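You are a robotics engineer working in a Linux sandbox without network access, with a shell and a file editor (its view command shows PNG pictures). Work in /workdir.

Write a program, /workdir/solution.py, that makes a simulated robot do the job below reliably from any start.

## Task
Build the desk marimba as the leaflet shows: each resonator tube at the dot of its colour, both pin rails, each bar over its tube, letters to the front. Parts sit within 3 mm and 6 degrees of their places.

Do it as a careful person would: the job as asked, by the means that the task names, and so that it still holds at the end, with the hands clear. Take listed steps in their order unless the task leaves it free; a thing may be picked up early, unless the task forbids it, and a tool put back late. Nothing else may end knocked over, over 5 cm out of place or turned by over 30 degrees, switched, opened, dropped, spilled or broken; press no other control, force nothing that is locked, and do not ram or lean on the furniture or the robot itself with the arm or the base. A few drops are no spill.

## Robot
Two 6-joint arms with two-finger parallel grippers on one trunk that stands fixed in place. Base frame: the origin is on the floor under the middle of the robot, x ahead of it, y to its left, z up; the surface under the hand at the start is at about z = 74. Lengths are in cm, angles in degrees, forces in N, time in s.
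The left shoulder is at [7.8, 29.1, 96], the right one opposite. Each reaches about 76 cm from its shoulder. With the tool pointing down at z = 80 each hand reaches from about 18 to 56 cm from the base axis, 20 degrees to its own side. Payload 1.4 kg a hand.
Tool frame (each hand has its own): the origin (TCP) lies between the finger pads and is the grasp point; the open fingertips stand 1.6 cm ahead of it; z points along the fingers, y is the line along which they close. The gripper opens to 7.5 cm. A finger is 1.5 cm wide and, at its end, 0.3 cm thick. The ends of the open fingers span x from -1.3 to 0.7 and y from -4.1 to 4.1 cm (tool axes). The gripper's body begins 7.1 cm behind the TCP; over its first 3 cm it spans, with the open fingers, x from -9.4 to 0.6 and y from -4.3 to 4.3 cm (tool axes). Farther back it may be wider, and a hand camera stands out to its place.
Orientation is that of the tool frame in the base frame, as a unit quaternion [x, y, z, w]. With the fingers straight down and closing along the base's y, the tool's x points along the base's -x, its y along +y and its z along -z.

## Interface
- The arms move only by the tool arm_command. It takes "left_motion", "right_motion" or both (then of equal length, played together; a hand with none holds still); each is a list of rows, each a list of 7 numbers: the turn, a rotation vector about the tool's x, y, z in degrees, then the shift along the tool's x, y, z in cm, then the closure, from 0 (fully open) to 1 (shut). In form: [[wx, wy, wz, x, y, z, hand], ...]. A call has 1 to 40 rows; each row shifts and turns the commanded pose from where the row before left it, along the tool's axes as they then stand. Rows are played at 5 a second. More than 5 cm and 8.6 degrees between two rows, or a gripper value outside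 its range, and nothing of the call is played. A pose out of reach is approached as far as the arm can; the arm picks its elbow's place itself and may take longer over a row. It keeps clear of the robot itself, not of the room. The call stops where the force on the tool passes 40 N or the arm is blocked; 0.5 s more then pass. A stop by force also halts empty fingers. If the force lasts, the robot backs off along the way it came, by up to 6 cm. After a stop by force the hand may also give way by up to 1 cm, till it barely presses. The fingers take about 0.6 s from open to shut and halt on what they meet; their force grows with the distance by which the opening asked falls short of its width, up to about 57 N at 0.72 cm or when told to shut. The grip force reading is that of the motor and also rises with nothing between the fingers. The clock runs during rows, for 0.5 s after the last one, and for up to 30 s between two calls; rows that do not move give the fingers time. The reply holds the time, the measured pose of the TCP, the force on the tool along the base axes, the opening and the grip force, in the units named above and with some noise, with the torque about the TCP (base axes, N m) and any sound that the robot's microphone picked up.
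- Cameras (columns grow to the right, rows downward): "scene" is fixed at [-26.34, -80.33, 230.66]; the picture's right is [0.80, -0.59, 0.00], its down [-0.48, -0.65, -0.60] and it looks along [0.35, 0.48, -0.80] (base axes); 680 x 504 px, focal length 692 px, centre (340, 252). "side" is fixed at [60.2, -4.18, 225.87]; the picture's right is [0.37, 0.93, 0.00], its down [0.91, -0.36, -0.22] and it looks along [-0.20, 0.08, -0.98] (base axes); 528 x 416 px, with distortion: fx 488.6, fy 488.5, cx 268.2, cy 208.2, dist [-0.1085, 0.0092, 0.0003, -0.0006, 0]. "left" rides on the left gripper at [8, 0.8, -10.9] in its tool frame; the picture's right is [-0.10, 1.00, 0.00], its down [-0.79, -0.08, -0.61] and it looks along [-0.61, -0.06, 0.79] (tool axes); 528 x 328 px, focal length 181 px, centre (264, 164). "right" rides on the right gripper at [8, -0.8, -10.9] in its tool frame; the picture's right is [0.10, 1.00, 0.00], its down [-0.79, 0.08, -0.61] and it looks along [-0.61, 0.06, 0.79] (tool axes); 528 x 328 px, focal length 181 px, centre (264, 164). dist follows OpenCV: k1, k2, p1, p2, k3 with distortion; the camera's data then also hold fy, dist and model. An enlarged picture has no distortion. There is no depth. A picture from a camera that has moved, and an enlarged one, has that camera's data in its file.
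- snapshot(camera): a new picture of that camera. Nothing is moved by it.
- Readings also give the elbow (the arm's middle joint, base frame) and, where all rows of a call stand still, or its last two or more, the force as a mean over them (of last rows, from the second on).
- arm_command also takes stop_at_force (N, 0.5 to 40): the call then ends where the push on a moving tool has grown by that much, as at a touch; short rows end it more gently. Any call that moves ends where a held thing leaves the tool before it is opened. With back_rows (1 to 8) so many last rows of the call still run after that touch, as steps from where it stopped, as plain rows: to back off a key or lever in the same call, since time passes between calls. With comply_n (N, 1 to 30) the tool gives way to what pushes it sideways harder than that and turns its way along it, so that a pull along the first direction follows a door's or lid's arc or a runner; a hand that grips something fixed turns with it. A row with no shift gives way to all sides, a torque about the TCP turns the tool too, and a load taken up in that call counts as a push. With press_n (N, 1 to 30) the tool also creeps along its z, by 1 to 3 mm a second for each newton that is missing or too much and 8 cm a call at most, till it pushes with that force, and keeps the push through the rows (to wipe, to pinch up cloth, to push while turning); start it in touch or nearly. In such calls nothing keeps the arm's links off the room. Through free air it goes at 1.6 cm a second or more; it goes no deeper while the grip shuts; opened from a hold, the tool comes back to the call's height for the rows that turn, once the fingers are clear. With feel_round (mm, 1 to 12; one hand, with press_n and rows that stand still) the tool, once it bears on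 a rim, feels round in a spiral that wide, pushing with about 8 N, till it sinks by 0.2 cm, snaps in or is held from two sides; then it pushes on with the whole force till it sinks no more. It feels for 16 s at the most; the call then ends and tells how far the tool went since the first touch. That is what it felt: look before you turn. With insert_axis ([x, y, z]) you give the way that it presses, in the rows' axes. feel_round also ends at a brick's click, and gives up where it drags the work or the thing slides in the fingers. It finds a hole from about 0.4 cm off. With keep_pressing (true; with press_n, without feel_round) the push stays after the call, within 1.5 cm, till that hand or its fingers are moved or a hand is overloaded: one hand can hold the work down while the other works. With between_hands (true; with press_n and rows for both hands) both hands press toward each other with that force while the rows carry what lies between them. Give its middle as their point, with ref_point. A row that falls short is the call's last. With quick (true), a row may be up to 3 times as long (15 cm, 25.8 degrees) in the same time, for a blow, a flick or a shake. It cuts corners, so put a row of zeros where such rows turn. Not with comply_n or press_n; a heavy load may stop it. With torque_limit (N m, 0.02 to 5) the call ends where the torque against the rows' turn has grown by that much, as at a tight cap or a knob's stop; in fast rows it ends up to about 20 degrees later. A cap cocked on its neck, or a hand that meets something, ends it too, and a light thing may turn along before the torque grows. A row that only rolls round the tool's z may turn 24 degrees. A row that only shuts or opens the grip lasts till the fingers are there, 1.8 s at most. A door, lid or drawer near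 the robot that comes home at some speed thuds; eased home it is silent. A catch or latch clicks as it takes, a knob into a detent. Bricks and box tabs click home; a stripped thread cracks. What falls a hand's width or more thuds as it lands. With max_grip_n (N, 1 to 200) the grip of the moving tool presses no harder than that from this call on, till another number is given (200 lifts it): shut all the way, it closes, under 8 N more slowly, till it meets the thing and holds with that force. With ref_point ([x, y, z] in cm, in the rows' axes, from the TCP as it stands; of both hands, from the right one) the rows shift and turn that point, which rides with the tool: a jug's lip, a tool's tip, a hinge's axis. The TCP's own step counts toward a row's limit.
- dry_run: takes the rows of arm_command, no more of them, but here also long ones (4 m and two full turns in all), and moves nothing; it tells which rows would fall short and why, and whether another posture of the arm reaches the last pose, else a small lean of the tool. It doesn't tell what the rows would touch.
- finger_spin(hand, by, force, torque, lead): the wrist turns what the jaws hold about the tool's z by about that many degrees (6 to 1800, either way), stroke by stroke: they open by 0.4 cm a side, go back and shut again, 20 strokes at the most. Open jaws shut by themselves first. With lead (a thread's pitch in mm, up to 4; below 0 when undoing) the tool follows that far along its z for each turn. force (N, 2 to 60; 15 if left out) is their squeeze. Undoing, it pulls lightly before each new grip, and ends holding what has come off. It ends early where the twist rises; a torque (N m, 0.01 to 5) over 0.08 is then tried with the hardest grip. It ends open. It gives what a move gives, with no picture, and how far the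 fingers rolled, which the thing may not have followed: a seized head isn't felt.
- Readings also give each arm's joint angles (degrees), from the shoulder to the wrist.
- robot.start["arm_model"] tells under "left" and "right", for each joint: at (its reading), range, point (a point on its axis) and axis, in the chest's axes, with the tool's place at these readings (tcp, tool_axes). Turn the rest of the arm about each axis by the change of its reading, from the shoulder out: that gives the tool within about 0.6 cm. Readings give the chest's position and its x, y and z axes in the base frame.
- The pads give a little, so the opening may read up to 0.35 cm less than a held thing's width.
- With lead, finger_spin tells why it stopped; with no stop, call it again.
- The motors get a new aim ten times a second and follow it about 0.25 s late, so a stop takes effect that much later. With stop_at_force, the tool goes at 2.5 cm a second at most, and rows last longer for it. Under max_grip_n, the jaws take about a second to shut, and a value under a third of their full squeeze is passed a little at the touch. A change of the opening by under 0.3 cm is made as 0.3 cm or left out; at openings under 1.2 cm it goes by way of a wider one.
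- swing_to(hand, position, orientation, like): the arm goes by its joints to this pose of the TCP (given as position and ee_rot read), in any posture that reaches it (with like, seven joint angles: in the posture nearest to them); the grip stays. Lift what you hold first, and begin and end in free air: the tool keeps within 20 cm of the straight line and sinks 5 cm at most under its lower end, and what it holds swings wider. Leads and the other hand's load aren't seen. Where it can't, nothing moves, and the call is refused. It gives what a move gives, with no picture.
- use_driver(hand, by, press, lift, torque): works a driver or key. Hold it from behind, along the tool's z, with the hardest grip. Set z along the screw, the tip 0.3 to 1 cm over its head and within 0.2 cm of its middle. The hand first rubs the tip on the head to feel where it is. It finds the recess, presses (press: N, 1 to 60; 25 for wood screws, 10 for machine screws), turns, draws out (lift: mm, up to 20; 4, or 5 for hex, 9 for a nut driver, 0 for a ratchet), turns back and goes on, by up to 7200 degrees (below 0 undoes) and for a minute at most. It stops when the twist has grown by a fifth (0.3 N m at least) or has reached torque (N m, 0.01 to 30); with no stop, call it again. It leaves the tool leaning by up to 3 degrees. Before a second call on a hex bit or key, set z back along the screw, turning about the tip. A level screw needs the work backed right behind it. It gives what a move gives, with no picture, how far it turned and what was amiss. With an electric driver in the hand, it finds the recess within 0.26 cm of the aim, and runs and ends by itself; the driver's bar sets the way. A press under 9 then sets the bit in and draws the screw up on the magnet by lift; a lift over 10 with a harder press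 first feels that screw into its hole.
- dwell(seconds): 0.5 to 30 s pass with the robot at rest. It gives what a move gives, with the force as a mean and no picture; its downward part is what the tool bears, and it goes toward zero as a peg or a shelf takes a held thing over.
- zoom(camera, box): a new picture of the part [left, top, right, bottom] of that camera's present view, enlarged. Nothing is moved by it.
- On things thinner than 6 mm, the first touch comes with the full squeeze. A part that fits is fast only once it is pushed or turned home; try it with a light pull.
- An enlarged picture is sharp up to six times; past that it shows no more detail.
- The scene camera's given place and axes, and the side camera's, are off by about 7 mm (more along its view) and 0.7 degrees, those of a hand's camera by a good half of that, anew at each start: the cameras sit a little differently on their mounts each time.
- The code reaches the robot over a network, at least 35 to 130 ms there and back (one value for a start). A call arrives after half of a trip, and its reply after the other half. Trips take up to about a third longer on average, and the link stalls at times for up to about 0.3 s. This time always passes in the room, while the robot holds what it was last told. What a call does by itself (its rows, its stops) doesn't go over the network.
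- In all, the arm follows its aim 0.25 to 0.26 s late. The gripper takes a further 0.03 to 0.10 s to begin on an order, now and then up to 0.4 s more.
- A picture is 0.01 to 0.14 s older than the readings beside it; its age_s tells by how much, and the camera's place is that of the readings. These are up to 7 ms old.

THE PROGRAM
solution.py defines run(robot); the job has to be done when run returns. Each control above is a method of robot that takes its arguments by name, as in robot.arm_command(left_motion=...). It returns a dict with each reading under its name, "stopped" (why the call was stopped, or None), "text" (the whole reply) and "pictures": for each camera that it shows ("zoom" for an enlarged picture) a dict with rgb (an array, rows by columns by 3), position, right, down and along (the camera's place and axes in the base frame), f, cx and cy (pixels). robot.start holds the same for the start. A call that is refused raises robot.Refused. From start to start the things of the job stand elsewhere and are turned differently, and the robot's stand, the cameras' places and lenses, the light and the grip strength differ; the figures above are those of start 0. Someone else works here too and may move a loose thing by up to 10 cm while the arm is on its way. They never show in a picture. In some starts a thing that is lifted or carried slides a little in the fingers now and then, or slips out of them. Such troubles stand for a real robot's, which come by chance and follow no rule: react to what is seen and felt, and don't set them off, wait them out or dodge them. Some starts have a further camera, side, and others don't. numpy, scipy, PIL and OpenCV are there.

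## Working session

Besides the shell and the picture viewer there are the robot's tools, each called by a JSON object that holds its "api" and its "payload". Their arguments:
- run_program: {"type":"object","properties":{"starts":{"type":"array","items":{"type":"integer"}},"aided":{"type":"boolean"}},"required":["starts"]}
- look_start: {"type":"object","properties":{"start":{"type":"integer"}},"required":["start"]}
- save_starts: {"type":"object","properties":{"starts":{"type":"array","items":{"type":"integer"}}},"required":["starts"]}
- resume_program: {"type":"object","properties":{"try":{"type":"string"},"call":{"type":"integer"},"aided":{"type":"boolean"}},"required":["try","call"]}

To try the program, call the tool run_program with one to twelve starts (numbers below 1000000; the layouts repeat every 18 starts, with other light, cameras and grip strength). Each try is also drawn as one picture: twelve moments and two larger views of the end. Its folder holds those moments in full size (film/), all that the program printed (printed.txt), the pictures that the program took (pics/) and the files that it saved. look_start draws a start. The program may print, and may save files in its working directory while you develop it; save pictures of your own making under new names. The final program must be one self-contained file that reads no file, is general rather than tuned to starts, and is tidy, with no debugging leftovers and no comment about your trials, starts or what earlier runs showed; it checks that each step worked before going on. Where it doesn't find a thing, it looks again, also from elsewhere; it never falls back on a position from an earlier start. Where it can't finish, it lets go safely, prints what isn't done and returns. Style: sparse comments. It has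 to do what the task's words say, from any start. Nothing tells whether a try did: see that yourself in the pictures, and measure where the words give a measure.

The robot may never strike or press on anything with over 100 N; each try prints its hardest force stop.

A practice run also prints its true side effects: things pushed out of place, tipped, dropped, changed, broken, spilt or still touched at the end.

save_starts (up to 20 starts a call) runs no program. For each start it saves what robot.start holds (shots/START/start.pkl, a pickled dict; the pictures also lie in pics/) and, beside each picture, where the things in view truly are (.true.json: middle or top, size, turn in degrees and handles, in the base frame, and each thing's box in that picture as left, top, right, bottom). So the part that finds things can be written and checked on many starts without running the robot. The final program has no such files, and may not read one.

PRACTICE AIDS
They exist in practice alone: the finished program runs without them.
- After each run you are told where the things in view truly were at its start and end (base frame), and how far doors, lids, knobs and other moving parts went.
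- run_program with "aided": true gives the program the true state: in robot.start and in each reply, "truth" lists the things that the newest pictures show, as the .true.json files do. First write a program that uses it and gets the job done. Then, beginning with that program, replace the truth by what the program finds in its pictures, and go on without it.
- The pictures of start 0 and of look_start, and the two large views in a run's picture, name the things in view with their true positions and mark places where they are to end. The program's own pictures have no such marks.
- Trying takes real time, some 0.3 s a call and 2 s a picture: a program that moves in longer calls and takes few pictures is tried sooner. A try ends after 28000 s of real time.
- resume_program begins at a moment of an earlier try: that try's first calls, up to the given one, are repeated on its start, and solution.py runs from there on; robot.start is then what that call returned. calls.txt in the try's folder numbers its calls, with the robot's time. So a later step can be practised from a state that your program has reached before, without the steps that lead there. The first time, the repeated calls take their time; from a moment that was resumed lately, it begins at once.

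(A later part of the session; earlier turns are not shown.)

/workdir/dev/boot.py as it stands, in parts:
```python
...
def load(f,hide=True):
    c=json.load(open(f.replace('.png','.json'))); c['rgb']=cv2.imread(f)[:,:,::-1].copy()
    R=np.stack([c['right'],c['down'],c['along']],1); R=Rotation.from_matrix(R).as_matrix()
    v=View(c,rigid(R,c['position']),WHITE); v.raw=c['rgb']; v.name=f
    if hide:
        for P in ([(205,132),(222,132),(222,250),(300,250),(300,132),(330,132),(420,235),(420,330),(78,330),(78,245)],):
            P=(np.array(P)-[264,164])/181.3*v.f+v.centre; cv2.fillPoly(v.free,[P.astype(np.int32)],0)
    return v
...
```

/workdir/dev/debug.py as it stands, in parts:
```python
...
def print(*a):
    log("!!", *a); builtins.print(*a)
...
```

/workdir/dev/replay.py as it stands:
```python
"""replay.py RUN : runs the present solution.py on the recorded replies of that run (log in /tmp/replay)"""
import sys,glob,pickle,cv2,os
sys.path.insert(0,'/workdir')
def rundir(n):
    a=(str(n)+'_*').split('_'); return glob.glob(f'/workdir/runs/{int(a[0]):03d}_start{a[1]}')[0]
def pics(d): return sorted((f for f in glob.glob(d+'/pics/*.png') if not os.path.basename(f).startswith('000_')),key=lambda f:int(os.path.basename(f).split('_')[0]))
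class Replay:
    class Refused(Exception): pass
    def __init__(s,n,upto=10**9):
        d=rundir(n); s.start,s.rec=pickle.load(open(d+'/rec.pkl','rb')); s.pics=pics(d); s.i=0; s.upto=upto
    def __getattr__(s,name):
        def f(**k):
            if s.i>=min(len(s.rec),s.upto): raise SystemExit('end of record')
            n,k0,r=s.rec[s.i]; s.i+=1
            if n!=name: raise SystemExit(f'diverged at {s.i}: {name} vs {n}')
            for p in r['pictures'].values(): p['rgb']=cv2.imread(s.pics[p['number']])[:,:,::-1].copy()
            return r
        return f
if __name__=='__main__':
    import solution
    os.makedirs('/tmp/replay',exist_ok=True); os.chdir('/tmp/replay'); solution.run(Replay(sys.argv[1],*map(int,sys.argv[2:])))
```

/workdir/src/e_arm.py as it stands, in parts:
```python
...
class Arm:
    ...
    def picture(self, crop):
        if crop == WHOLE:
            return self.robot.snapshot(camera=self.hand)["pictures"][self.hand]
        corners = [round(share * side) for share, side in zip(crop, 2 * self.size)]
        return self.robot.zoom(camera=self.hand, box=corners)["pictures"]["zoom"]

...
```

View /workdir/runs/013_start7/film.png

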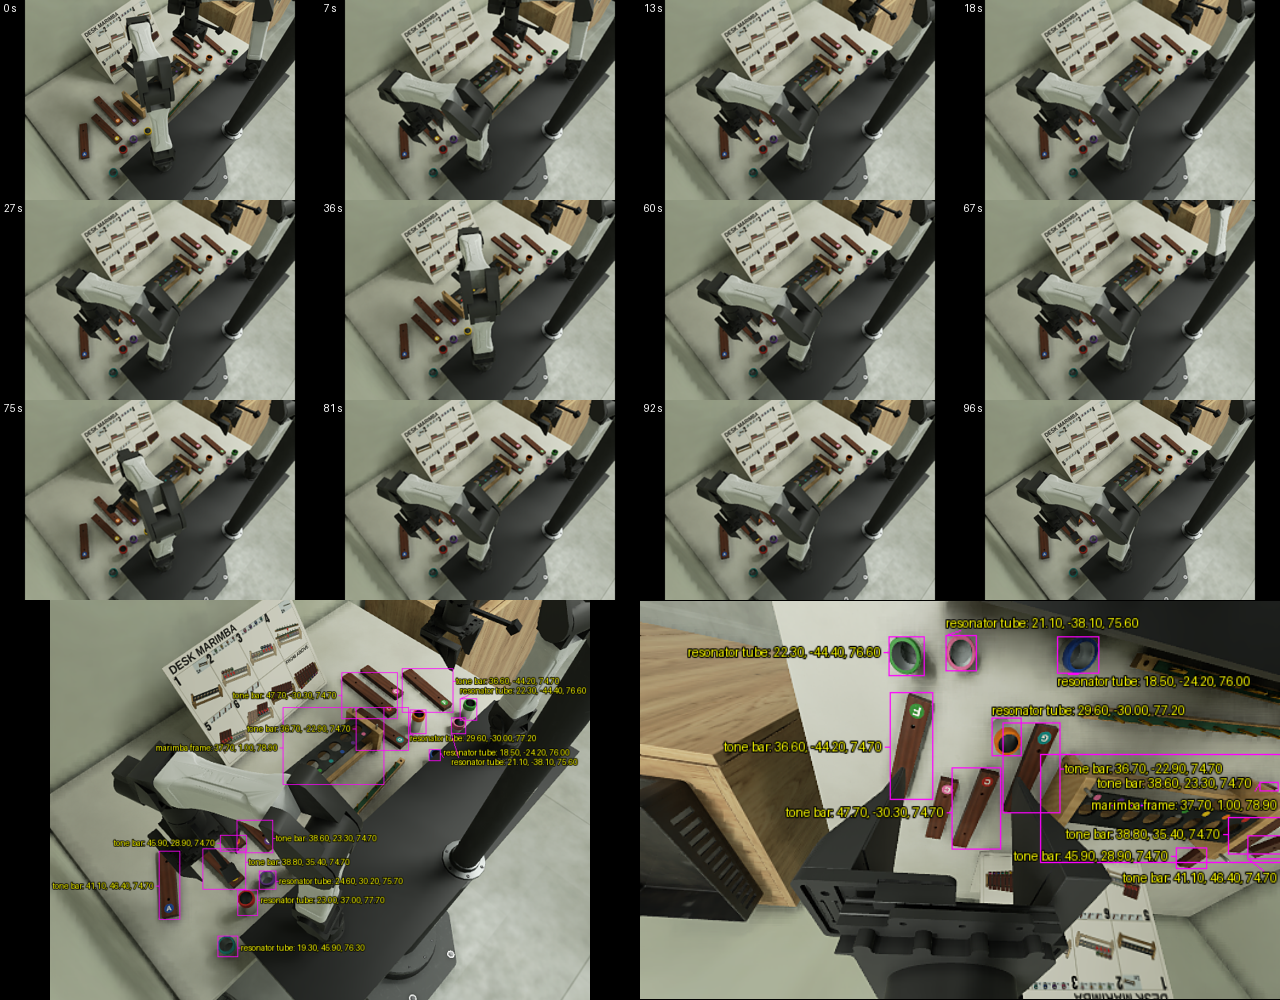

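```bash
cd /workdir && dev/lg 13_0 0 2000 150 '!!|=====|TEXT|plan|map' | grep -v 'stops so far' | cut -c1-140 | head -70; dev/lg 13_0 0 2000 1500 'map'
```

```text
101 map frame (43.9 10.0 74.0 y84 t-0 r0); red tube (17.7 45.6 74.0 y0 t-0 r0); orange tube (31.6 -14.3 74.0 y-1 t-0 r0); yellow tube (23.1 
101 ===== red tube
101 plan red tube left (17.7 45.2 81.5 y90 t20 r0) total 2.9 here 1.0 seat 1.9
136 ===== red tube seated
136 ===== orange tube
136 plan orange tube right (31.8 -15.0 80.7 y29 t20 r0) total 2.1 here .2 seat 1.9
139 plan orange tube left (27.0 -11.6 80.8 y-120 t-0 r0) total 1.7 here .3 seat 1.5
144 !! orange tube: the orange tube is not where it was
154 plan orange tube left (24.3 -11.1 80.7 y-60 t10 r0) total 1.6 here .0 seat 1.6
197 ===== orange tube seated
197 ===== yellow tube
197 plan yellow tube left (23.0 33.0 79.9 y60 t10 r0) total 1.2 here .2 seat 1.0
226 ===== yellow tube seated
226 ===== green tube
226 plan green tube right (31.2 -29.6 79.4 y45 t27 r0) total 3.5 here .7 seat 2.8
235 TEXT stopped in row 1 (right hand): the held thing left the tool; the commanded pose is now the measured one
235 !! green tube: the right arm was stopped: stopped in row 1 (right hand): the held thing left the tool; the commanded pose is now the mea
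242 plan green tube right (29.2 -30.4 79.4 y-60 t27 r0) total 3.6 here .9 seat 2.8
291 !! green tube: the green tube does not go in
307 plan green tube left (35.5 8.3 79.5 y-30 t-0 r0) total .9 here .1 seat .8
346 ===== green tube seated
346 ===== teal tube
346 plan teal tube left (21.7 53.9 78.8 y60 t-0 r0) total .8 here .1 seat .7
372 ===== teal tube seated
372 ===== blue tube
372 plan blue tube left (20.3 -15.8 78.2 y-1 t-0 r0) total 1.1 here .4 seat .7
378 !! blue tube: the blue tube is not where it was
385 plan blue tube left (20.4 -15.2 78.2 y-31 t-0 r0) total 3.3 here 2.6 seat .7
420 ===== blue tube seated
420 ===== purple tube
420 plan purple tube left (25.6 45.8 77.8 y45 t-0 r0) total .9 here .1 seat .8
451 ===== purple tube seated
451 ===== pink tube
451 plan pink tube right (19.8 -24.2 77.5 y-30 t-10 r-0) total 7.7 here .6 seat inf
460 !! pink tube: the pink tube is not where it was
466 plan pink tube right (20.0 -24.0 77.5 y45 t-20 r0) total 8.7 here 1.6 seat inf
467 TEXT right hand out of reach, approached as far as the arm can: row 10 (row 10: the arm would meet the robot's body; short by .3 cm and 
487 plan pink tube left (21.9 -13.8 77.5 y-15 t-0 r0) total 1.0 here .3 seat .8
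515 ===== pink tube seated
520 ===== front rail
520 plan front rail left (28.5 10.3 75.9 y-92 t20 r0) total .9 here .4 seat .5
642 ===== front rail seated
642 ===== rear rail
642 plan rear rail right (18.7 12.9 76.2 y90 t10 r24) total 14.9 here 9.3 seat inf
646 TEXT right hand out of reach, approached as far as the arm can: row 5 (row 5: the arm would meet the robot's body; short by 1.2 cm and .
646 TEXT stopped in row 6 (right hand): the arm was blocked (arm near the robot's body); the commanded pose is now the measured one
646 !! rear rail: the right arm was stopped: stopped in row 6 (right hand): the arm was blocked (arm near the robot's body); the commanded p
653 plan rear rail left (18.3 13.4 76.2 y-90 t10 r-24) total 17.3 here 11.7 seat 12.3
656 TEXT left hand out of reach, approached as far as the arm can: row 5 (row 5: the arm would meet the robot's body; short by 1.9 cm and .0
656 TEXT stopped in row 5 (left hand): the arm was blocked (arm near the robot's body); the commanded pose is now the measured one
656 !! rear rail: the left arm was stopped: stopped in row 5 (left hand): the arm was blocked (arm near the robot's body); the commanded pos
662 plan rear rail left (18.4 9.2 76.3 y-90 t-0 r-24) total 17.8 here 12.2 seat 9.5
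665 TEXT left hand out of reach, approached as far as the arm can: row 5 (row 5: the arm would meet the robot's body; short by 1.7 cm and .0
665 TEXT stopped in row 5 (left hand): the arm was blocked (arm near the robot's body); the commanded pose is now the measured one
665 !! rear rail: the left arm was stopped: stopped in row 5 (left hand): the arm was blocked (arm near the robot's body); the commanded pos
671 plan rear rail right (18.4 8.9 76.2 y90 t20 r24) total 18.0 here 12.4 seat inf
675 TEXT right hand out of reach, approached as far as the arm can: row 4 (row 4: the arm would meet the robot's body; short by 1.1 cm and .
677 TEXT right hand out of reach, approached as far as the arm can: row 2 (row 2: the arm would meet the robot's body; short by 1.9 cm and .
678 plan rear rail right (18.5 6.2 76.2 y96 t20 r24) total 18.4 here 12.9 seat 12.4
682 plan rear rail right (18.3 6.0 76.2 y95 t20 r24) total 17.5 here 12.0 seat inf
685 TEXT right hand out of reach, approached as far as the arm can: row 3 (row 3: the arm would meet the robot's body; short by 1.2 cm and .
687 TEXT right hand out of reach, approached as far as the arm can: row 2 (row 2: the arm would meet the robot's body; short by 1.8 cm and .
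688 plan rear rail right (18.7 2.1 76.2 y95 t10 r24) total 15.6 here 10.0 seat inf
691 TEXT stopped in row 6 (right hand): the force on the tool passed its limit at 47 N (the readings are from after the stop) (hand on the r
691 !! rear rail: the right arm was stopped: stopped in row 6 (right hand): the force on the tool passed its limit at 47 N (the readings are
697 plan rear rail left (18.3 17.7 76.2 y-90 t20 r-24) total 19.6 here 13.9 seat inf
699 !! rear rail: no way to take the rear rail to its place
699 ===== rear rail FAILED
704 ===== rear rail
708 plan rear rail right (18.4 13.1 76.2 y90 t10 r24) total 15.7 here 10.2 seat inf
101 map frame (43.9 10.0 74.0 y84 t-0 r0); red tube (17.7 45.6 74.0 y0 t-0 r0); orange tube (31.6 -14.3 74.0 y-1 t-0 r0); yellow tube (23.1 33.2 74.0 y0 t-0 r0); green tube (30.0 -29.1 74.0 y-0 t-0 r0); teal tube (21.7 53.2 74.0 y-0 t-0 r0); blue tube (20.3 -15.1 74.0 y-0 t-0 r0); purple tube (25.9 45.6 74.0 y0 t-0 r0); pink tube (18.0 -23.6 74.0 y-0 t-0 r0); rear rail (28.5 8.3 75.1 y-176 t0 r2); front rail (18.1 17.3 74.0 y-0 t-0 r0); red bar (37.7 -18.4 74.0 y-86 t-0 r0); yellow bar (42.8 45.1 74.0 y-89 t-0 r0); green bar (39.3 -36.0 74.0 y-93 t-0 r0); teal bar (46.4 -13.1 74.0 y-80 t-0 r0); blue bar (43.7 55.0 74.0 y-79 t-0 r0); purple bar (34.9 34.0 74.0 y-91 t-0 r0); pink bar (43.8 -27.7 74.0 y-89 t-0 r0);
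```

View /workdir/runs/013_start0/film.png

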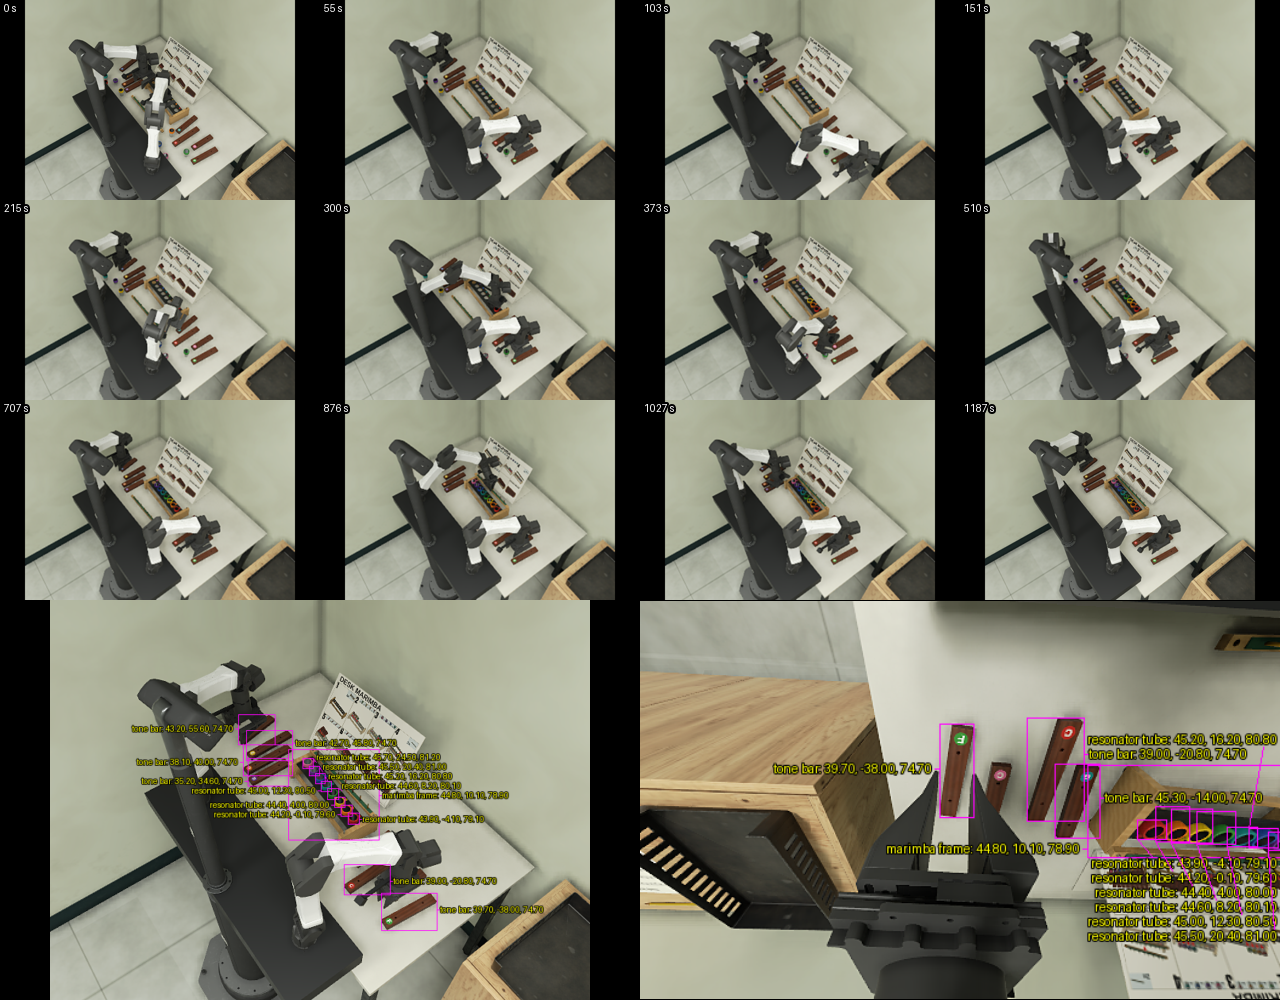

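```bash
cd /workdir && dev/lg 13_0 136 156 200 | grep -v travel; echo ....; dev/lg 13_0 226 292 130 | grep -v -E 'travel|grip|observe|missed'
```

```text
136 sits red tube .82/63 True [.05 -.09 -.08]
136 ===== red tube seated
136 ===== orange tube
136 plan orange tube right (31.8 -15.0 80.7 y29 t20 r0) total 2.1 here .2 seat 1.9
139 observe right level [-.78 -.32 .26] | orange tube .84/64 [-.2 .62 -.2] | frame .88/139 [-.38 .1 -.03] | front rail .92/216 [-.51 .34 .44] | red bar 1.00/118 [.46 .11 .12] | teal bar .82/55 [.93 -.
139 pick 4.0 off [-4.92 3.33 -6.78] [1.1 -.73 -.96] change [2.7 5.33 -.98] [-.28 -. -.76]
139 plan orange tube left (27.0 -11.6 80.8 y-120 t-0 r0) total 1.7 here .3 seat 1.5
142 missed orange tube
142 missed blue tube
142 missed pink tube
142 missed green tube
142 observe left level [.31 -.2 -.11] | red bar .82/130 [1.02 -.33 .04] | teal bar .83/109 [-.57 .05 -.05]
144 missed orange tube
144 missed green tube
144 observe left level [-.08 -.03 .13] | blue tube .70/40 [-.32 .4 .23] | red bar .99/285 [1.34 -.17 .08] | teal bar .90/232 [-.49 .03 -.07] | pink tube .73/55 [.91 .7 .17]
144 !! orange tube: the orange tube is not where it was
150 missed orange tube
150 observe right level [.04 -.1 .01] | green tube .72/44 [-.01 -.36 -.08] | blue tube .77/86 [-.35 -.17 -.03] | red bar .99/288 [.11 -.2 -.04] | pink tube .80/108 [-.68 .24 .08] | frame .85/117 [-.24
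154 observe right level [.21 -.1 -.03] | orange tube .79/119 [-1.18 -1.24 -.41] | frame .90/509 [-.4 .34 .03] | front rail .96/758 [-.79 .51 .37] | blue tube .74/76 [-.45 -.37 -.11] | red bar .90/126 
154 plan orange tube left (24.3 -11.1 80.7 y-60 t10 r0) total 1.6 here .0 seat 1.6
....
226 sits yellow tube .82/59 True [.03 -.08 -.12]
226 ===== yellow tube seated
226 ===== green tube
226 plan green tube right (31.2 -29.6 79.4 y45 t27 r0) total 3.5 here .7 seat 2.8
229 pick 4.0 off [.69 .15 -8.] [.84 -1.36 -.52] change [-.2 -.26 .1] [.02 -. .04]
231 pick 1.8 off [.02 .01 -4.01] [.06 .01 .31] change [-.19 -.26 .1] [. . .]
233 pick 1.5 off [-.1 -.14 -1.74] [-.05 .22 .67] change [-.18 -.24 .09] [.02 . .03]
234 at [-.04 -.09 .07] [-1.3 -.1 .8]
235 TEXT stopped in row 1 (right hand): the held thing left the tool; the commanded pose is now the measured one
235 !! green tube: the right arm was stopped: stopped in row 1 (right hand): the held thing left the tool; the commanded pose is n
242 plan green tube right (29.2 -30.4 79.4 y-60 t27 r0) total 3.6 here .9 seat 2.8
244 pick 4.0 off [.98 -1.9 -7.61] [.3 .02 .14] change [-1.75 -.45 .89] [-.01 . -.01]
246 pick 1.8 off [-.31 .17 -4.19] [-. .86 -1.37] change [-1.72 -.7 .87] [. . .]
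248 pick 1.5 off [.04 .1 -1.71] [-.31 -.14 -.05] change [-1.62 -.63 .83] [. -. .]
249 at [.06 . .01] [.4 .1 1.]
250 gap 3.28 [.1 .4 1.]
252 destination direct .4 best .8
257 offsets .91/439 [.1 .04 1.41] [.51 .18 .16] [-.9 -1.5 .7]
259 offsets .90/436 [.02 .06 .2] [-.26 .27 .1] [.8 .3 .9]
261 offsets .88/432 [-.04 .06 -1.18] [-.05 .09 -.02] [3.1 2.7 -.6]
263 offsets .78/415 [-.01 -.08 -2.42] [-.05 .54 .05] [.2 .1 .6]
265 offsets .76/414 [.04 -.14 -2.89] [.35 .16 -.02] [-1.7 -1.8 12.7]
265 BLOCKED
268 offsets .78/411 [.04 -.05 -2.69] [-.03 .16 .04] [-1.8 -2.1 -.6]
270 offsets .75/416 [.08 -.14 -2.89] [.22 -.34 -.08] [-.7 .2 9.5]
270 BLOCKED
273 offsets .85/424 [-.05 -.05 -2.71] [.87 -1.28 .16] [5.4 4.1 .8]
275 offsets .76/412 [.11 -.09 -2.87] [-.5 -.25 .01] [-4.5 -5. 1.9]
275 BLOCKED
278 offsets .86/422 [-.02 -.02 -2.59] [.92 -.87 .21] [4.1 3.9 -.8]
280 offsets .76/404 [.15 -.08 -2.85] [-.01 .82 .12] [-3.9 -4. 3.5]
280 BLOCKED
283 offsets .78/412 [-. .09 -2.53] [.18 1.08 .01] [1.8 1.1 -1.7]
285 offsets .76/421 [.02 .02 -2.86] [.17 .23 -.09] [.4 .3 7.2]
285 BLOCKED
288 offsets .78/421 [-.05 .07 -2.09] [-.02 .26 -.13] [2.2 .6 -.3]
290 offsets .73/417 [.13 -.1 -2.87] [.34 .12 -.17] [-1.1 -1.6 10.1]
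290 BLOCKED
291 !! green tube: the green tube does not go in
292 destination direct inf best .6
```

```bash
cd /workdir && dev/lg 13_0 250 266 200 | grep -E 'travel|grip' ; cat dev/ov.py; python3 dev/ov.py 13_0 2 1.2 265:frame "265:green tube" 142 144
```

```text
252 grip .71/58 [-.69 -1.61 .02] [-.18 -.12 .07]
253 travel right (45.1 7.1 91.1 y54 t28 r2) off [-.15 .3 .32] [43. 49. 53. 51. 5. -10.]
257 grip .79/73 [.18 .08 .] [-.01 -.01 .02]
259 grip .83/72 [-.04 .06 -.] [-. -. -.]
261 grip .80/66 [-.07 .04 -.] [-. -.03 .01]
263 grip .75/54 [.01 -. .] [-. -.04 .02]
265 grip .74/46 [-.11 .02 -.] [-. -.01 .]
"""ov.py RUN cols scale call[:name[:view]] ... : overlays of the recorded fits -> /tmp/a.png"""
import sys,pickle,cv2,numpy as np
sys.path[:0]=['/workdir','/workdir/dev']
from replay import *; import solution as S
d=rundir(sys.argv[1]); cols=int(sys.argv[2]); sc=float(sys.argv[3]); P=pics(d); F=pickle.load(open(d+'/fits.pkl','rb')); start,rec=pickle.load(open(d+'/rec.pkl','rb'))
meta={p['number']:p for _,_,r in rec for p in r['pictures'].values()}
D=S.Desk(); SOL={S._KEY(b.solids)[1:]:b.solids for b in [D.frame,*D.parts]}
def view(n,pose,white,hidden):
    v=S.View({**meta[n],'rgb':cv2.imread(P[n])[:,:,::-1]},pose,white)
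    for h in hidden: cv2.fillConvexPoly(v.free,h,0)
    return v
ims=[]
for a in sys.argv[4:]:
    a=a.split(':')+['','']; call=min((f['call'] for f in F if a[1] in f['name']),key=lambda c:abs(c-int(a[0]))); fs=[f for f in F if f['call']==call and a[1] in f['name']]
    best={}
    for f in fs:
        if f['name'] not in best or f['q']>=best[f['name']]['q']: best[f['name']]=f
    for vi in ([int(a[2])] if a[2] else range(len(fs[0]['views']))):
        im=cv2.resize(cv2.imread(P[fs[0]['views'][vi][0]]),None,fx=sc,fy=sc,interpolation=cv2.INTER_CUBIC)
        for h in fs[0]['views'][vi][3]: cv2.polylines(im,[(h*sc).astype(np.int32)],True,(255,128,0))
        for f in best.values():
            v=view(*f['views'][vi]); ed=S.visible_edges(v,[(SOL[k[1:]],f['pose']@p) for k,p in f['bodies']],[(SOL[k[1:]],p) for k,p in f['others']]); X=ed.points
            if not len(X): continue
            off,su=S.match_edges(v,ed,3)
            for q,e,s in zip(v.project(X),off,su):
                cv2.circle(im,(int((q[0]*sc-.5)*16),int((q[1]*sc-.5)*16)),14,(0,255,0) if s>.12 and abs(e)<1.2 else (0,255,255) if s>.12 else (0,0,255),-1,cv2.LINE_AA,4)
        cv2.putText(im,f"{call} "+' '.join(f"{f['name']} {f['q']:.2f}" for f in best.values()),(3,12),0,.4,(255,255,0)); ims.append(im)
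while len(ims)%cols: ims.append(ims[0]*0)
cv2.imwrite('/tmp/a.png',np.vstack([np.hstack(ims[i:i+cols]) for i in range(0,len(ims),cols)]))
```

View /tmp/a.png

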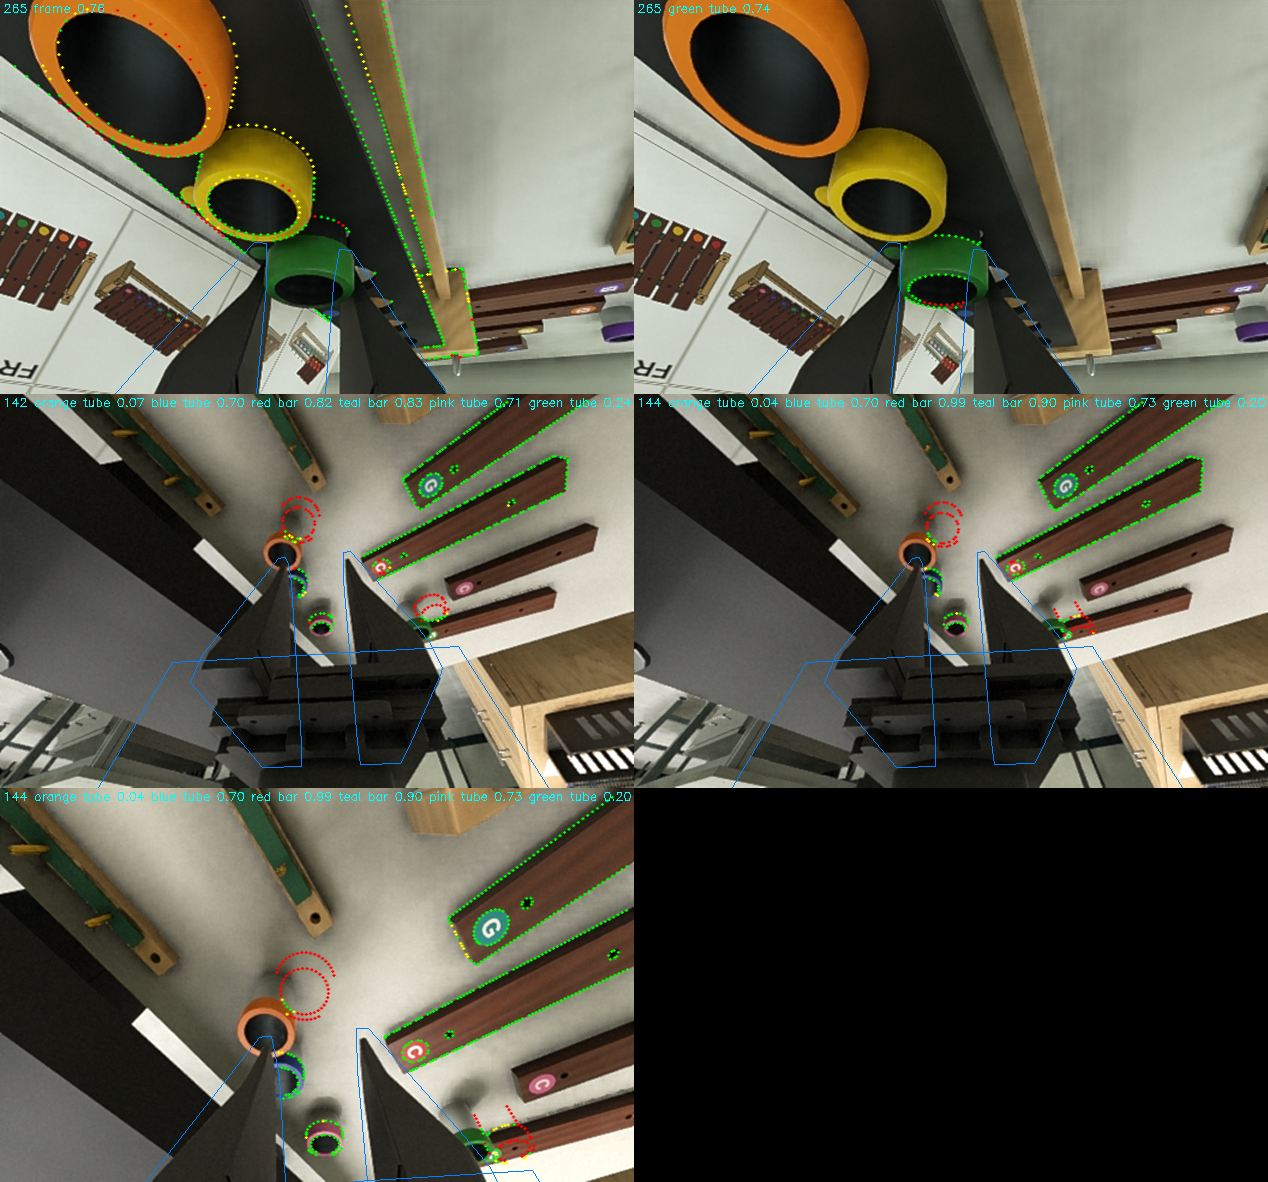

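```bash
cd /workdir && python3 -c "
import pickle,numpy as np
s,rec=pickle.load(open('runs/013_start0/rec.pkl','rb'))
for i in range(258,291):
    n,k,r=rec[i]
    if n=='arm_command': print(i+1,r['right_position'],r['right_ft_force'],r['right_wrist_torque'],r['right_finger_gap'])
"; for r in 0 1 5 12; do echo == $r; dev/lg 13_$r 0 2000 110 'BLOCKED|offsets|=====' | grep -B1 -E 'BLOCKED' | grep -v -E '^--|BLOCKED' ; done | tail -n +8
```

```text
260 [45.58, 9.17, 85.1] [3.1, 2.7, -0.6] [-0.02, 0.03, -0.01] 3.28
262 [45.66, 9.19, 83.8] [0.2, 0.1, 0.6] [-0.02, 0.03, 0.02] 3.28
264 [45.63, 9.22, 83.15] [-1.7, -1.8, 12.7] [-0.15, -0.05, -0.08] 3.28
266 [45.71, 9.33, 84.06] [-1.4, -1.1, -1.3] [0.06, 0.04, 0.0] 3.28
267 [45.6, 9.26, 83.58] [-1.8, -2.1, -0.6] [0.06, -0.05, 0.04] 3.28
269 [45.62, 9.31, 83.23] [-0.7, 0.2, 9.5] [-0.11, -0.06, -0.05] 3.28
271 [45.62, 9.2, 84.1] [1.2, -0.3, -1.8] [0.05, -0.01, -0.01] 3.28
272 [45.46, 9.26, 83.69] [5.4, 4.1, 0.8] [0.0, 0.05, -0.01] 3.28
274 [45.69, 9.32, 83.27] [-4.5, -5.0, 1.9] [-0.03, -0.11, 0.0] 3.28
276 [45.65, 9.31, 84.45] [-0.9, 0.1, -1.2] [-0.03, -0.04, 0.0] 3.28
277 [45.61, 9.11, 83.79] [4.1, 3.9, -0.8] [0.0, 0.03, 0.02] 3.28
279 [45.82, 9.22, 83.28] [-3.9, -4.0, 3.5] [-0.1, -0.09, -0.01] 3.28
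281 [45.74, 9.12, 84.42] [-1.0, -1.4, -1.3] [-0.02, -0.06, -0.02] 3.28
282 [45.51, 9.19, 83.76] [1.8, 1.1, -1.7] [0.02, -0.02, 0.05] 3.28
284 [45.48, 9.27, 83.26] [0.4, 0.3, 7.2] [-0.12, -0.06, 0.01] 3.28
286 [45.49, 9.22, 84.29] [3.6, 4.2, -1.0] [0.09, -0.04, 0.01] 3.28
287 [45.51, 9.15, 84.08] [2.2, 0.6, -0.3] [-0.01, 0.02, 0.01] 3.28
289 [45.59, 9.37, 83.17] [-1.1, -1.6, 10.1] [-0.13, -0.01, -0.02] 3.28
291 [45.64, 9.34, 84.07] [-1.8, -3.1, -0.8] [0.02, -0.04, 0.02] 3.28
290 offsets .73/417 [.13 -.1 -2.87] [.34 .12 -.17] [-1.1 -1.6 10.1]
551 offsets .84/378 [-.02 .06 .5] [-.01 . .07] [-.71 -.52 .1] [. 1.1 15.4]
574 offsets .82/392 [-.02 .03 .38] [-.01 -.11 .11] [-.44 -.34 .23] [-3.6 3.1 10.2]
588 offsets .80/382 [-.03 .11 .26] [-.02 -. .25] [-.01 -.71 .18] [. 3. 12.5]
605 offsets .79/359 [-.12 -.15 .25] [-.12 . .18] [-.11 -.12 -.25] [-.6 1.7 13.]
614 offsets .79/352 [-.17 .07 .19] [-.17 .01 .24] [.08 .32 .1] [-1.2 .7 18.5]
== 1
114 offsets .82/655 [.1 -.07 -.3] [-1.04 -.46 .39] [.8 -.9 10.]
124 offsets .84/645 [-.01 -.16 -.23] [-.88 -.39 .29] [2.1 -.2 9.3]
209 offsets .88/417 [.05 -.03 -2.3] [-.17 .24 .08] [.4 . .8]
214 offsets .89/437 [.06 -.06 -2.77] [.31 .06 .13] [-.2 .1 1.7]
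217 offsets .88/417 [.02 -.02 -1.87] [-.02 .06 .14] [.8 .1 .9]
422 offsets .91/435 [-.08 .18 .81] [-.07 .13 -.12] [-1.52 .13 .07] [-4.1 3.9 5.]
== 5
193 offsets .74/426 [-.1 -.33 -.56] [-1.3 -.99 -.06] [2.4 -2.8 10.7]
203 offsets .69/424 [-.05 -.25 -.62] [-1.14 -.99 -.04] [1.6 -1.6 10.3]
213 offsets .66/427 [-.05 -.12 -.72] [-.83 -.98 .08] [2.2 -2. 9.9]
220 offsets .85/432 [-.18 -.92 -.09] [2.83 4.78 -.27] [1. -1.1 10.6]
362 offsets .72/422 [-.05 -.06 -.44] [-.33 .14 .57] [1.7 -1.8 10.8]
== 12
215 offsets .86/266 [-.42 .02 -.09] [-.54 -.17 .45] [-.1 .3 6.]
267 offsets .86/574 [-.09 -.05 -.11] [-1.77 .02 -.04] [.4 -.9 9.9]
422 offsets .75/366 [-.07 .06 .15] [-.07 .08 -.03] [-.28 -.37 -.04] [1.5 -2.5 13.1]
433 offsets .75/344 [-.04 -.09 .11] [-.03 .02 -.01] [-.19 .23 -.18] [.1 -3.2 13.2]
```

```bash
cd /workdir && cat dev/replay.py | head -30; dev/lg 13_0 0 2000 60 ' gap' | tr '\n' ';'; cat > /tmp/crop.py <<'E'
"""crop.py RUN scale cols call[:l,t,r,b] ... raw pictures (gamma lifted)"""
import sys,pickle,cv2,numpy as np
sys.path[:0]=['/workdir','/workdir/dev']
from replay import *
d=rundir(sys.argv[1]); P=pics(d); start,rec=pickle.load(open(d+'/rec.pkl','rb')); W=int(sys.argv[2]); cols=int(sys.argv[3]); ims=[]
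for a in sys.argv[4:]:
    a=a.split(':'); c=int(a[0])
    while rec[c-1][0] not in('zoom','snapshot'): c+=1
    n=list(rec[c-1][2]['pictures'].values())[0]['number']; im=cv2.imread(P[n])
    if len(a)>1: l,t,r,b=map(int,a[1].split(',')); im=im[t:b,l:r]
    im=(255*(im/255.)**.65).astype(np.uint8)
    im=cv2.resize(im,(W,ims[0].shape[0] if ims else W*im.shape[0]//im.shape[1]),interpolation=cv2.INTER_CUBIC); cv2.putText(im,str(c),(3,12),0,.45,(255,255,0)); ims.append(im)
while len(ims)%cols: ims.append(ims[0]*0)
cv2.imwrite('/tmp/a.png',np.vstack([np.hstack(ims[i:i+cols]) for i in range(0,len(ims),cols)]))
E
cp /tmp/crop.py dev/crop.py; python3 dev/crop.py 13_0 560 2 259:170,150,350,290 263:170,150,350,290 265:170,150,350,290 285:170,150,350,290
```

```text
"""replay.py RUN : runs the present solution.py on the recorded replies of that run (log in /tmp/replay)"""
import sys,glob,pickle,cv2,os
sys.path.insert(0,'/workdir')
def rundir(n):
    a=(str(n)+'_*').split('_'); return glob.glob(f'/workdir/runs/{int(a[0]):03d}_start{a[1]}')[0]
def pics(d): return sorted((f for f in glob.glob(d+'/pics/*.png') if not os.path.basename(f).startswith('000_')),key=lambda f:int(os.path.basename(f).split('_')[0]))
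class Replay:
    class Refused(Exception): pass
    def __init__(s,n,upto=10**9):
        d=rundir(n); s.start,s.rec=pickle.load(open(d+'/rec.pkl','rb')); s.pics=pics(d); s.i=0; s.upto=upto
    def __getattr__(s,name):
        def f(**k):
            if s.i>=min(len(s.rec),s.upto): raise SystemExit('end of record')
            n,k0,r=s.rec[s.i]; s.i+=1
            if n!=name: raise SystemExit(f'diverged at {s.i}: {name} vs {n}')
            for p in r['pictures'].values(): p['rgb']=cv2.imread(s.pics[p['number']])[:,:,::-1].copy()
            return r
        return f
if __name__=='__main__':
    import solution
    os.makedirs('/tmp/replay',exist_ok=True); os.chdir('/tmp/replay'); solution.run(Replay(sys.argv[1],*map(int,sys.argv[2:])))
110 gap 3.42 [.1 1.4 2.];163 gap 3.46 [-1.1 2. .1];205 gap 3.46 [2.3 .2 1.2];250 gap 3.28 [.1 .4 1.];315 gap 3.44 [-.6 .5 2.];354 gap 3.44 [-.6 -1.4 4.7];394 gap 3.36 [.6 -4.9 4.8];428 gap 3.44 [-.9 . 3.3];476 gap 3.33 [-.5 .7 .];497 gap 3.42 [-.1 .9 .2];528 gap 1.54 [-.6 1.3 3.4];
```

View /tmp/a.png

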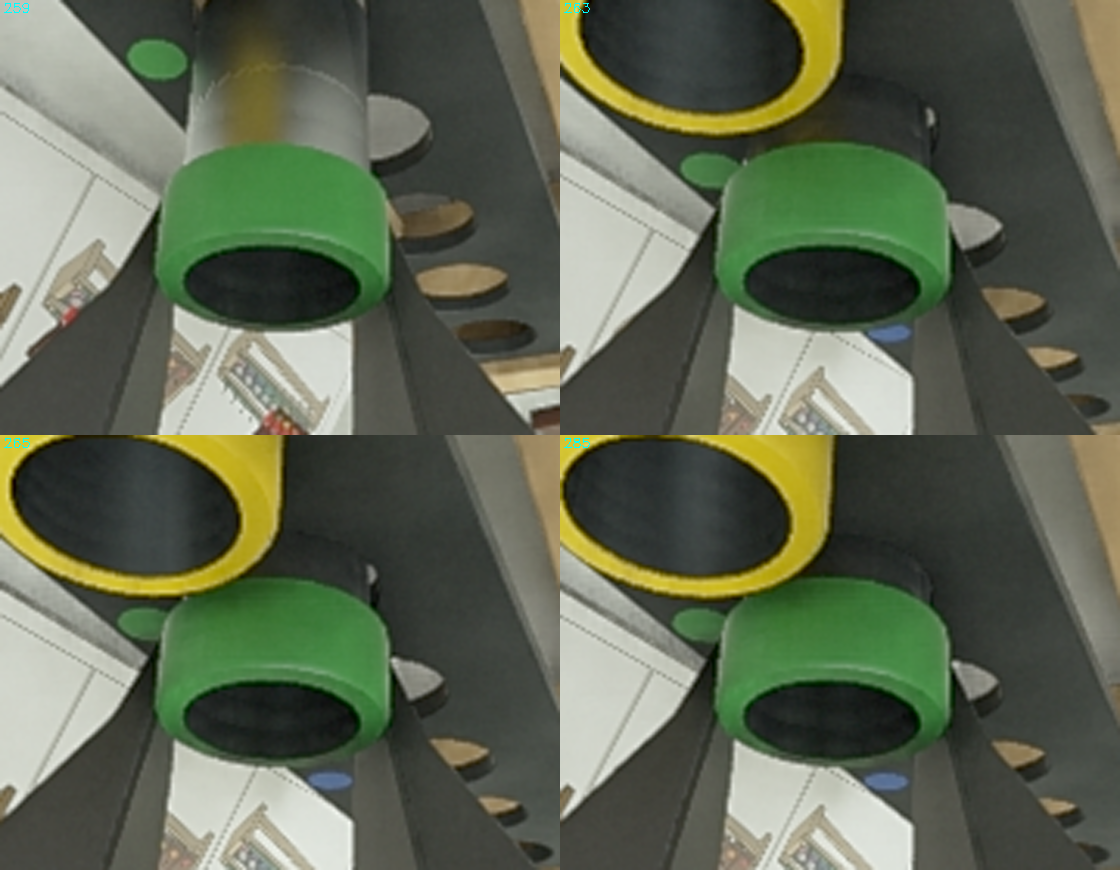

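```bash
cd /workdir && dev/lg 13_0 528 642 120 'offsets|BLOCK|sits|travel' | sed 's/offsets //'; echo; dev/lg 13_5 178 228 110 'offsets|BLOCK|sits|grip|gap|travel|!!'| sed 's/offsets //'
```

```text
531 travel left (49.8 8.6 88.7 y-94 t21 r-0) off [.17 .09 .37] [-24. 49. 54. 69. -18. 67.]
535 .79/378 [.02 -.46 .9] [-. .09 1.17] [.44 .15 -.89] [-2.4 .8 -.8]
539 .85/358 [.21 .25 .67] [.22 .2 .05] [-1.01 -.24 .09] [1.8 -.9 7.1]
543 .86/365 [-.03 .01 .64] [-.03 .11 -.03] [-1.09 .2 -.16] [-1.1 .1 7.2]
547 .85/365 [-.04 .04 .62] [-.03 .11 .] [-1.01 -.07 -.12] [-.4 .1 4.]
549 .85/373 [-.01 .04 .56] [-.01 . .07] [-.8 -.21 .07] [1.4 -.5 7.6]
551 .84/378 [-.02 .06 .5] [-.01 . .07] [-.71 -.52 .1] [. 1.1 15.4]
551 BLOCKED
556 .85/378 [-.08 -.05 .56] [-.08 .1 -.07] [-1.03 -.09 -.25] [2.2 1.3 10.1]
560 .81/386 [-.15 -.09 .54] [-.14 -.06 -.02] [-.91 .13 -.05] [-1.3 .4 1.8]
564 .81/379 [.03 .09 .59] [.04 .03 -.05] [-1.05 .09 .1] [-3.8 1.7 1.3]
568 .80/389 [-.06 -.13 .58] [-.05 -.2 .14] [-.72 .18 .12] [-.8 .3 .4]
572 .80/386 [. .02 .43] [.01 -.09 .26] [-.28 .03 .17] [-.7 .5 1.9]
574 .82/392 [-.02 .03 .38] [-.01 -.11 .11] [-.44 -.34 .23] [-3.6 3.1 10.2]
574 BLOCKED
579 .80/380 [.05 .12 .55] [.04 .31 .03] [-.84 .23 -.32] [-.8 .7 4.7]
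583 .80/384 [.03 .21 .58] [.04 .15 -.04] [-1.02 -.09 .1] [1.5 .4 6.4]
586 .80/382 [.06 .07 .54] [.07 .05 -.08] [-1.01 .06 .03] [-.7 -.3 .7]
588 .80/382 [-.03 .11 .26] [-.02 -. .25] [-.01 -.71 .18] [. 3. 12.5]
588 BLOCKED
593 .81/374 [-.26 -.09 .54] [-.26 .18 -.04] [-.94 .02 -.43] [-1.1 -.3 .8]
596 .81/380 [-.1 -.1 .36] [-.1 -.21 .23] [-.21 -.08 .17] [-.3 -.5 1.8]
600 .78/369 [-.06 -.07 .3] [-.05 -.19 .18] [-.18 -.42 .19] [-2.1 .9 1.4]
603 .78/369 [-.1 -.14 .33] [-.11 . .37] [.07 -.06 -.22] [-.2 -.8 .7]
605 .79/359 [-.12 -.15 .25] [-.12 . .18] [-.11 -.12 -.25] [-.6 1.7 13.]
605 BLOCKED
610 .81/352 [-.16 .15 .25] [-.16 .19 .22] [-.05 .12 -.07] [-3.7 .3 6.2]
612 .77/352 [-.13 .05 .25] [-.13 .03 .19] [-.1 .03 .03] [1.1 -.1 6.6]
614 .79/352 [-.17 .07 .19] [-.17 .01 .24] [.08 .32 .1] [-1.2 .7 18.5]
614 BLOCKED
619 .78/349 [.25 -.25 .05] [.24 .01 -.33] [-.61 .09 -.43] [-2.5 .8 -.5]
623 .71/362 [.02 .01 .27] [.02 -.12 .66] [.64 -.27 .22] [.9 -.7 5.]
627 .77/372 [.13 -.24 .06] [.13 -.21 .45] [.63 -.17 -.05] [.3 .3 .]
631 .79/368 [.07 -.12 .33] [.08 -.22 .48] [.26 .04 .16] [.4 .5 .7]
635 .82/369 [.1 -.11 .25] [.1 .04 .13] [-.2 .05 -.25] [-3.8 1.3 .5]
637 .79/342 [.28 -.25 -.67] [.27 -.1 -1.04] [-.6 .17 -.24] [-.5 .1 .1]
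639 .77/318 [.21 -.23 -1.51] [.21 -.09 -1.74] [-.37 .38 -.24] [2.5 1.3 5.6]
642 sits front rail .91/287 True [.03 .03 .27] [.1 .02 .21]

183 gap 3.36 [1.5 -.7 .7]
185 grip .87/46 [-.7 .22 -.] [.08 -.05 .15]
186 travel left (49.6 21.0 92.1 y-64 t1 r0) off [.08 .1 .44] [-16. 43. 56. 76. -. 47.]
189 grip .64/64 [.02 -.07 -.] [. -.01 .01]
189 .78/449 [-.13 -.17 1.37] [-.59 -.92 -.88] [-.6 .8 .3]
191 grip .67/60 [-.1 -.02 -.] [. -.02 .01]
191 .75/442 [.01 -.03 .21] [-.35 -.57 -.14] [-1.1 .2 .4]
193 grip .74/55 [-.15 -.01 .] [. -.02 .02]
193 .74/426 [-.1 -.33 -.56] [-1.3 -.99 -.06] [2.4 -2.8 10.7]
193 BLOCKED
197 grip .73/61 [-.2 -.02 .] [. -.02 -.]
197 .73/438 [-.08 .04 .13] [-.45 -.22 .05] [-1.2 .5 .9]
201 grip .68/61 [-.13 -.02 .] [. -.02 .01]
201 .76/443 [.02 -.03 .06] [-.39 -.57 .07] [-1.6 -.3 .7]
203 grip .72/57 [-.01 -.03 -.] [. -.01 .01]
203 .69/424 [-.05 -.25 -.62] [-1.14 -.99 -.04] [1.6 -1.6 10.3]
203 BLOCKED
208 grip .77/61 [-.13 -.02 .] [. -.01 -.]
208 .62/444 [-.06 .1 .01] [-.14 -.47 .09] [.2 .6 .]
211 grip .82/62 [. -.04 -.] [. -. .01]
211 .62/443 [.09 .09 .13] [-.16 -.52 -.18] [-1.6 -.3 .5]
213 grip .81/57 [-.01 -.02 .] [. -.01 .01]
213 .66/427 [-.05 -.12 -.72] [-.83 -.98 .08] [2.2 -2. 9.9]
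213 BLOCKED
218 grip .59/69 [-.03 -.04 -.] [. . -.01]
218 .56/427 [-.14 -.08 .02] [-.55 -1.03 .04] [-.5 -.4 1.4]
220 grip .76/55 [.03 -.03 -.] [. .01 -.]
220 .85/432 [-.18 -.92 -.09] [2.83 4.78 -.27] [1. -1.1 10.6]
220 BLOCKED
225 grip .64/61 [-.03 -.03 .] [. -.01 .01]
225 .78/432 [-.12 .05 -.] [-.35 -.71 -.22] [-.4 .4 .5]
227 grip .85/55 [-.16 .01 -.] [. -.04 .03]
227 .78/417 [-.14 .05 -1.62] [-.33 -.55 -.01] [4. -1.2 -1.]
```

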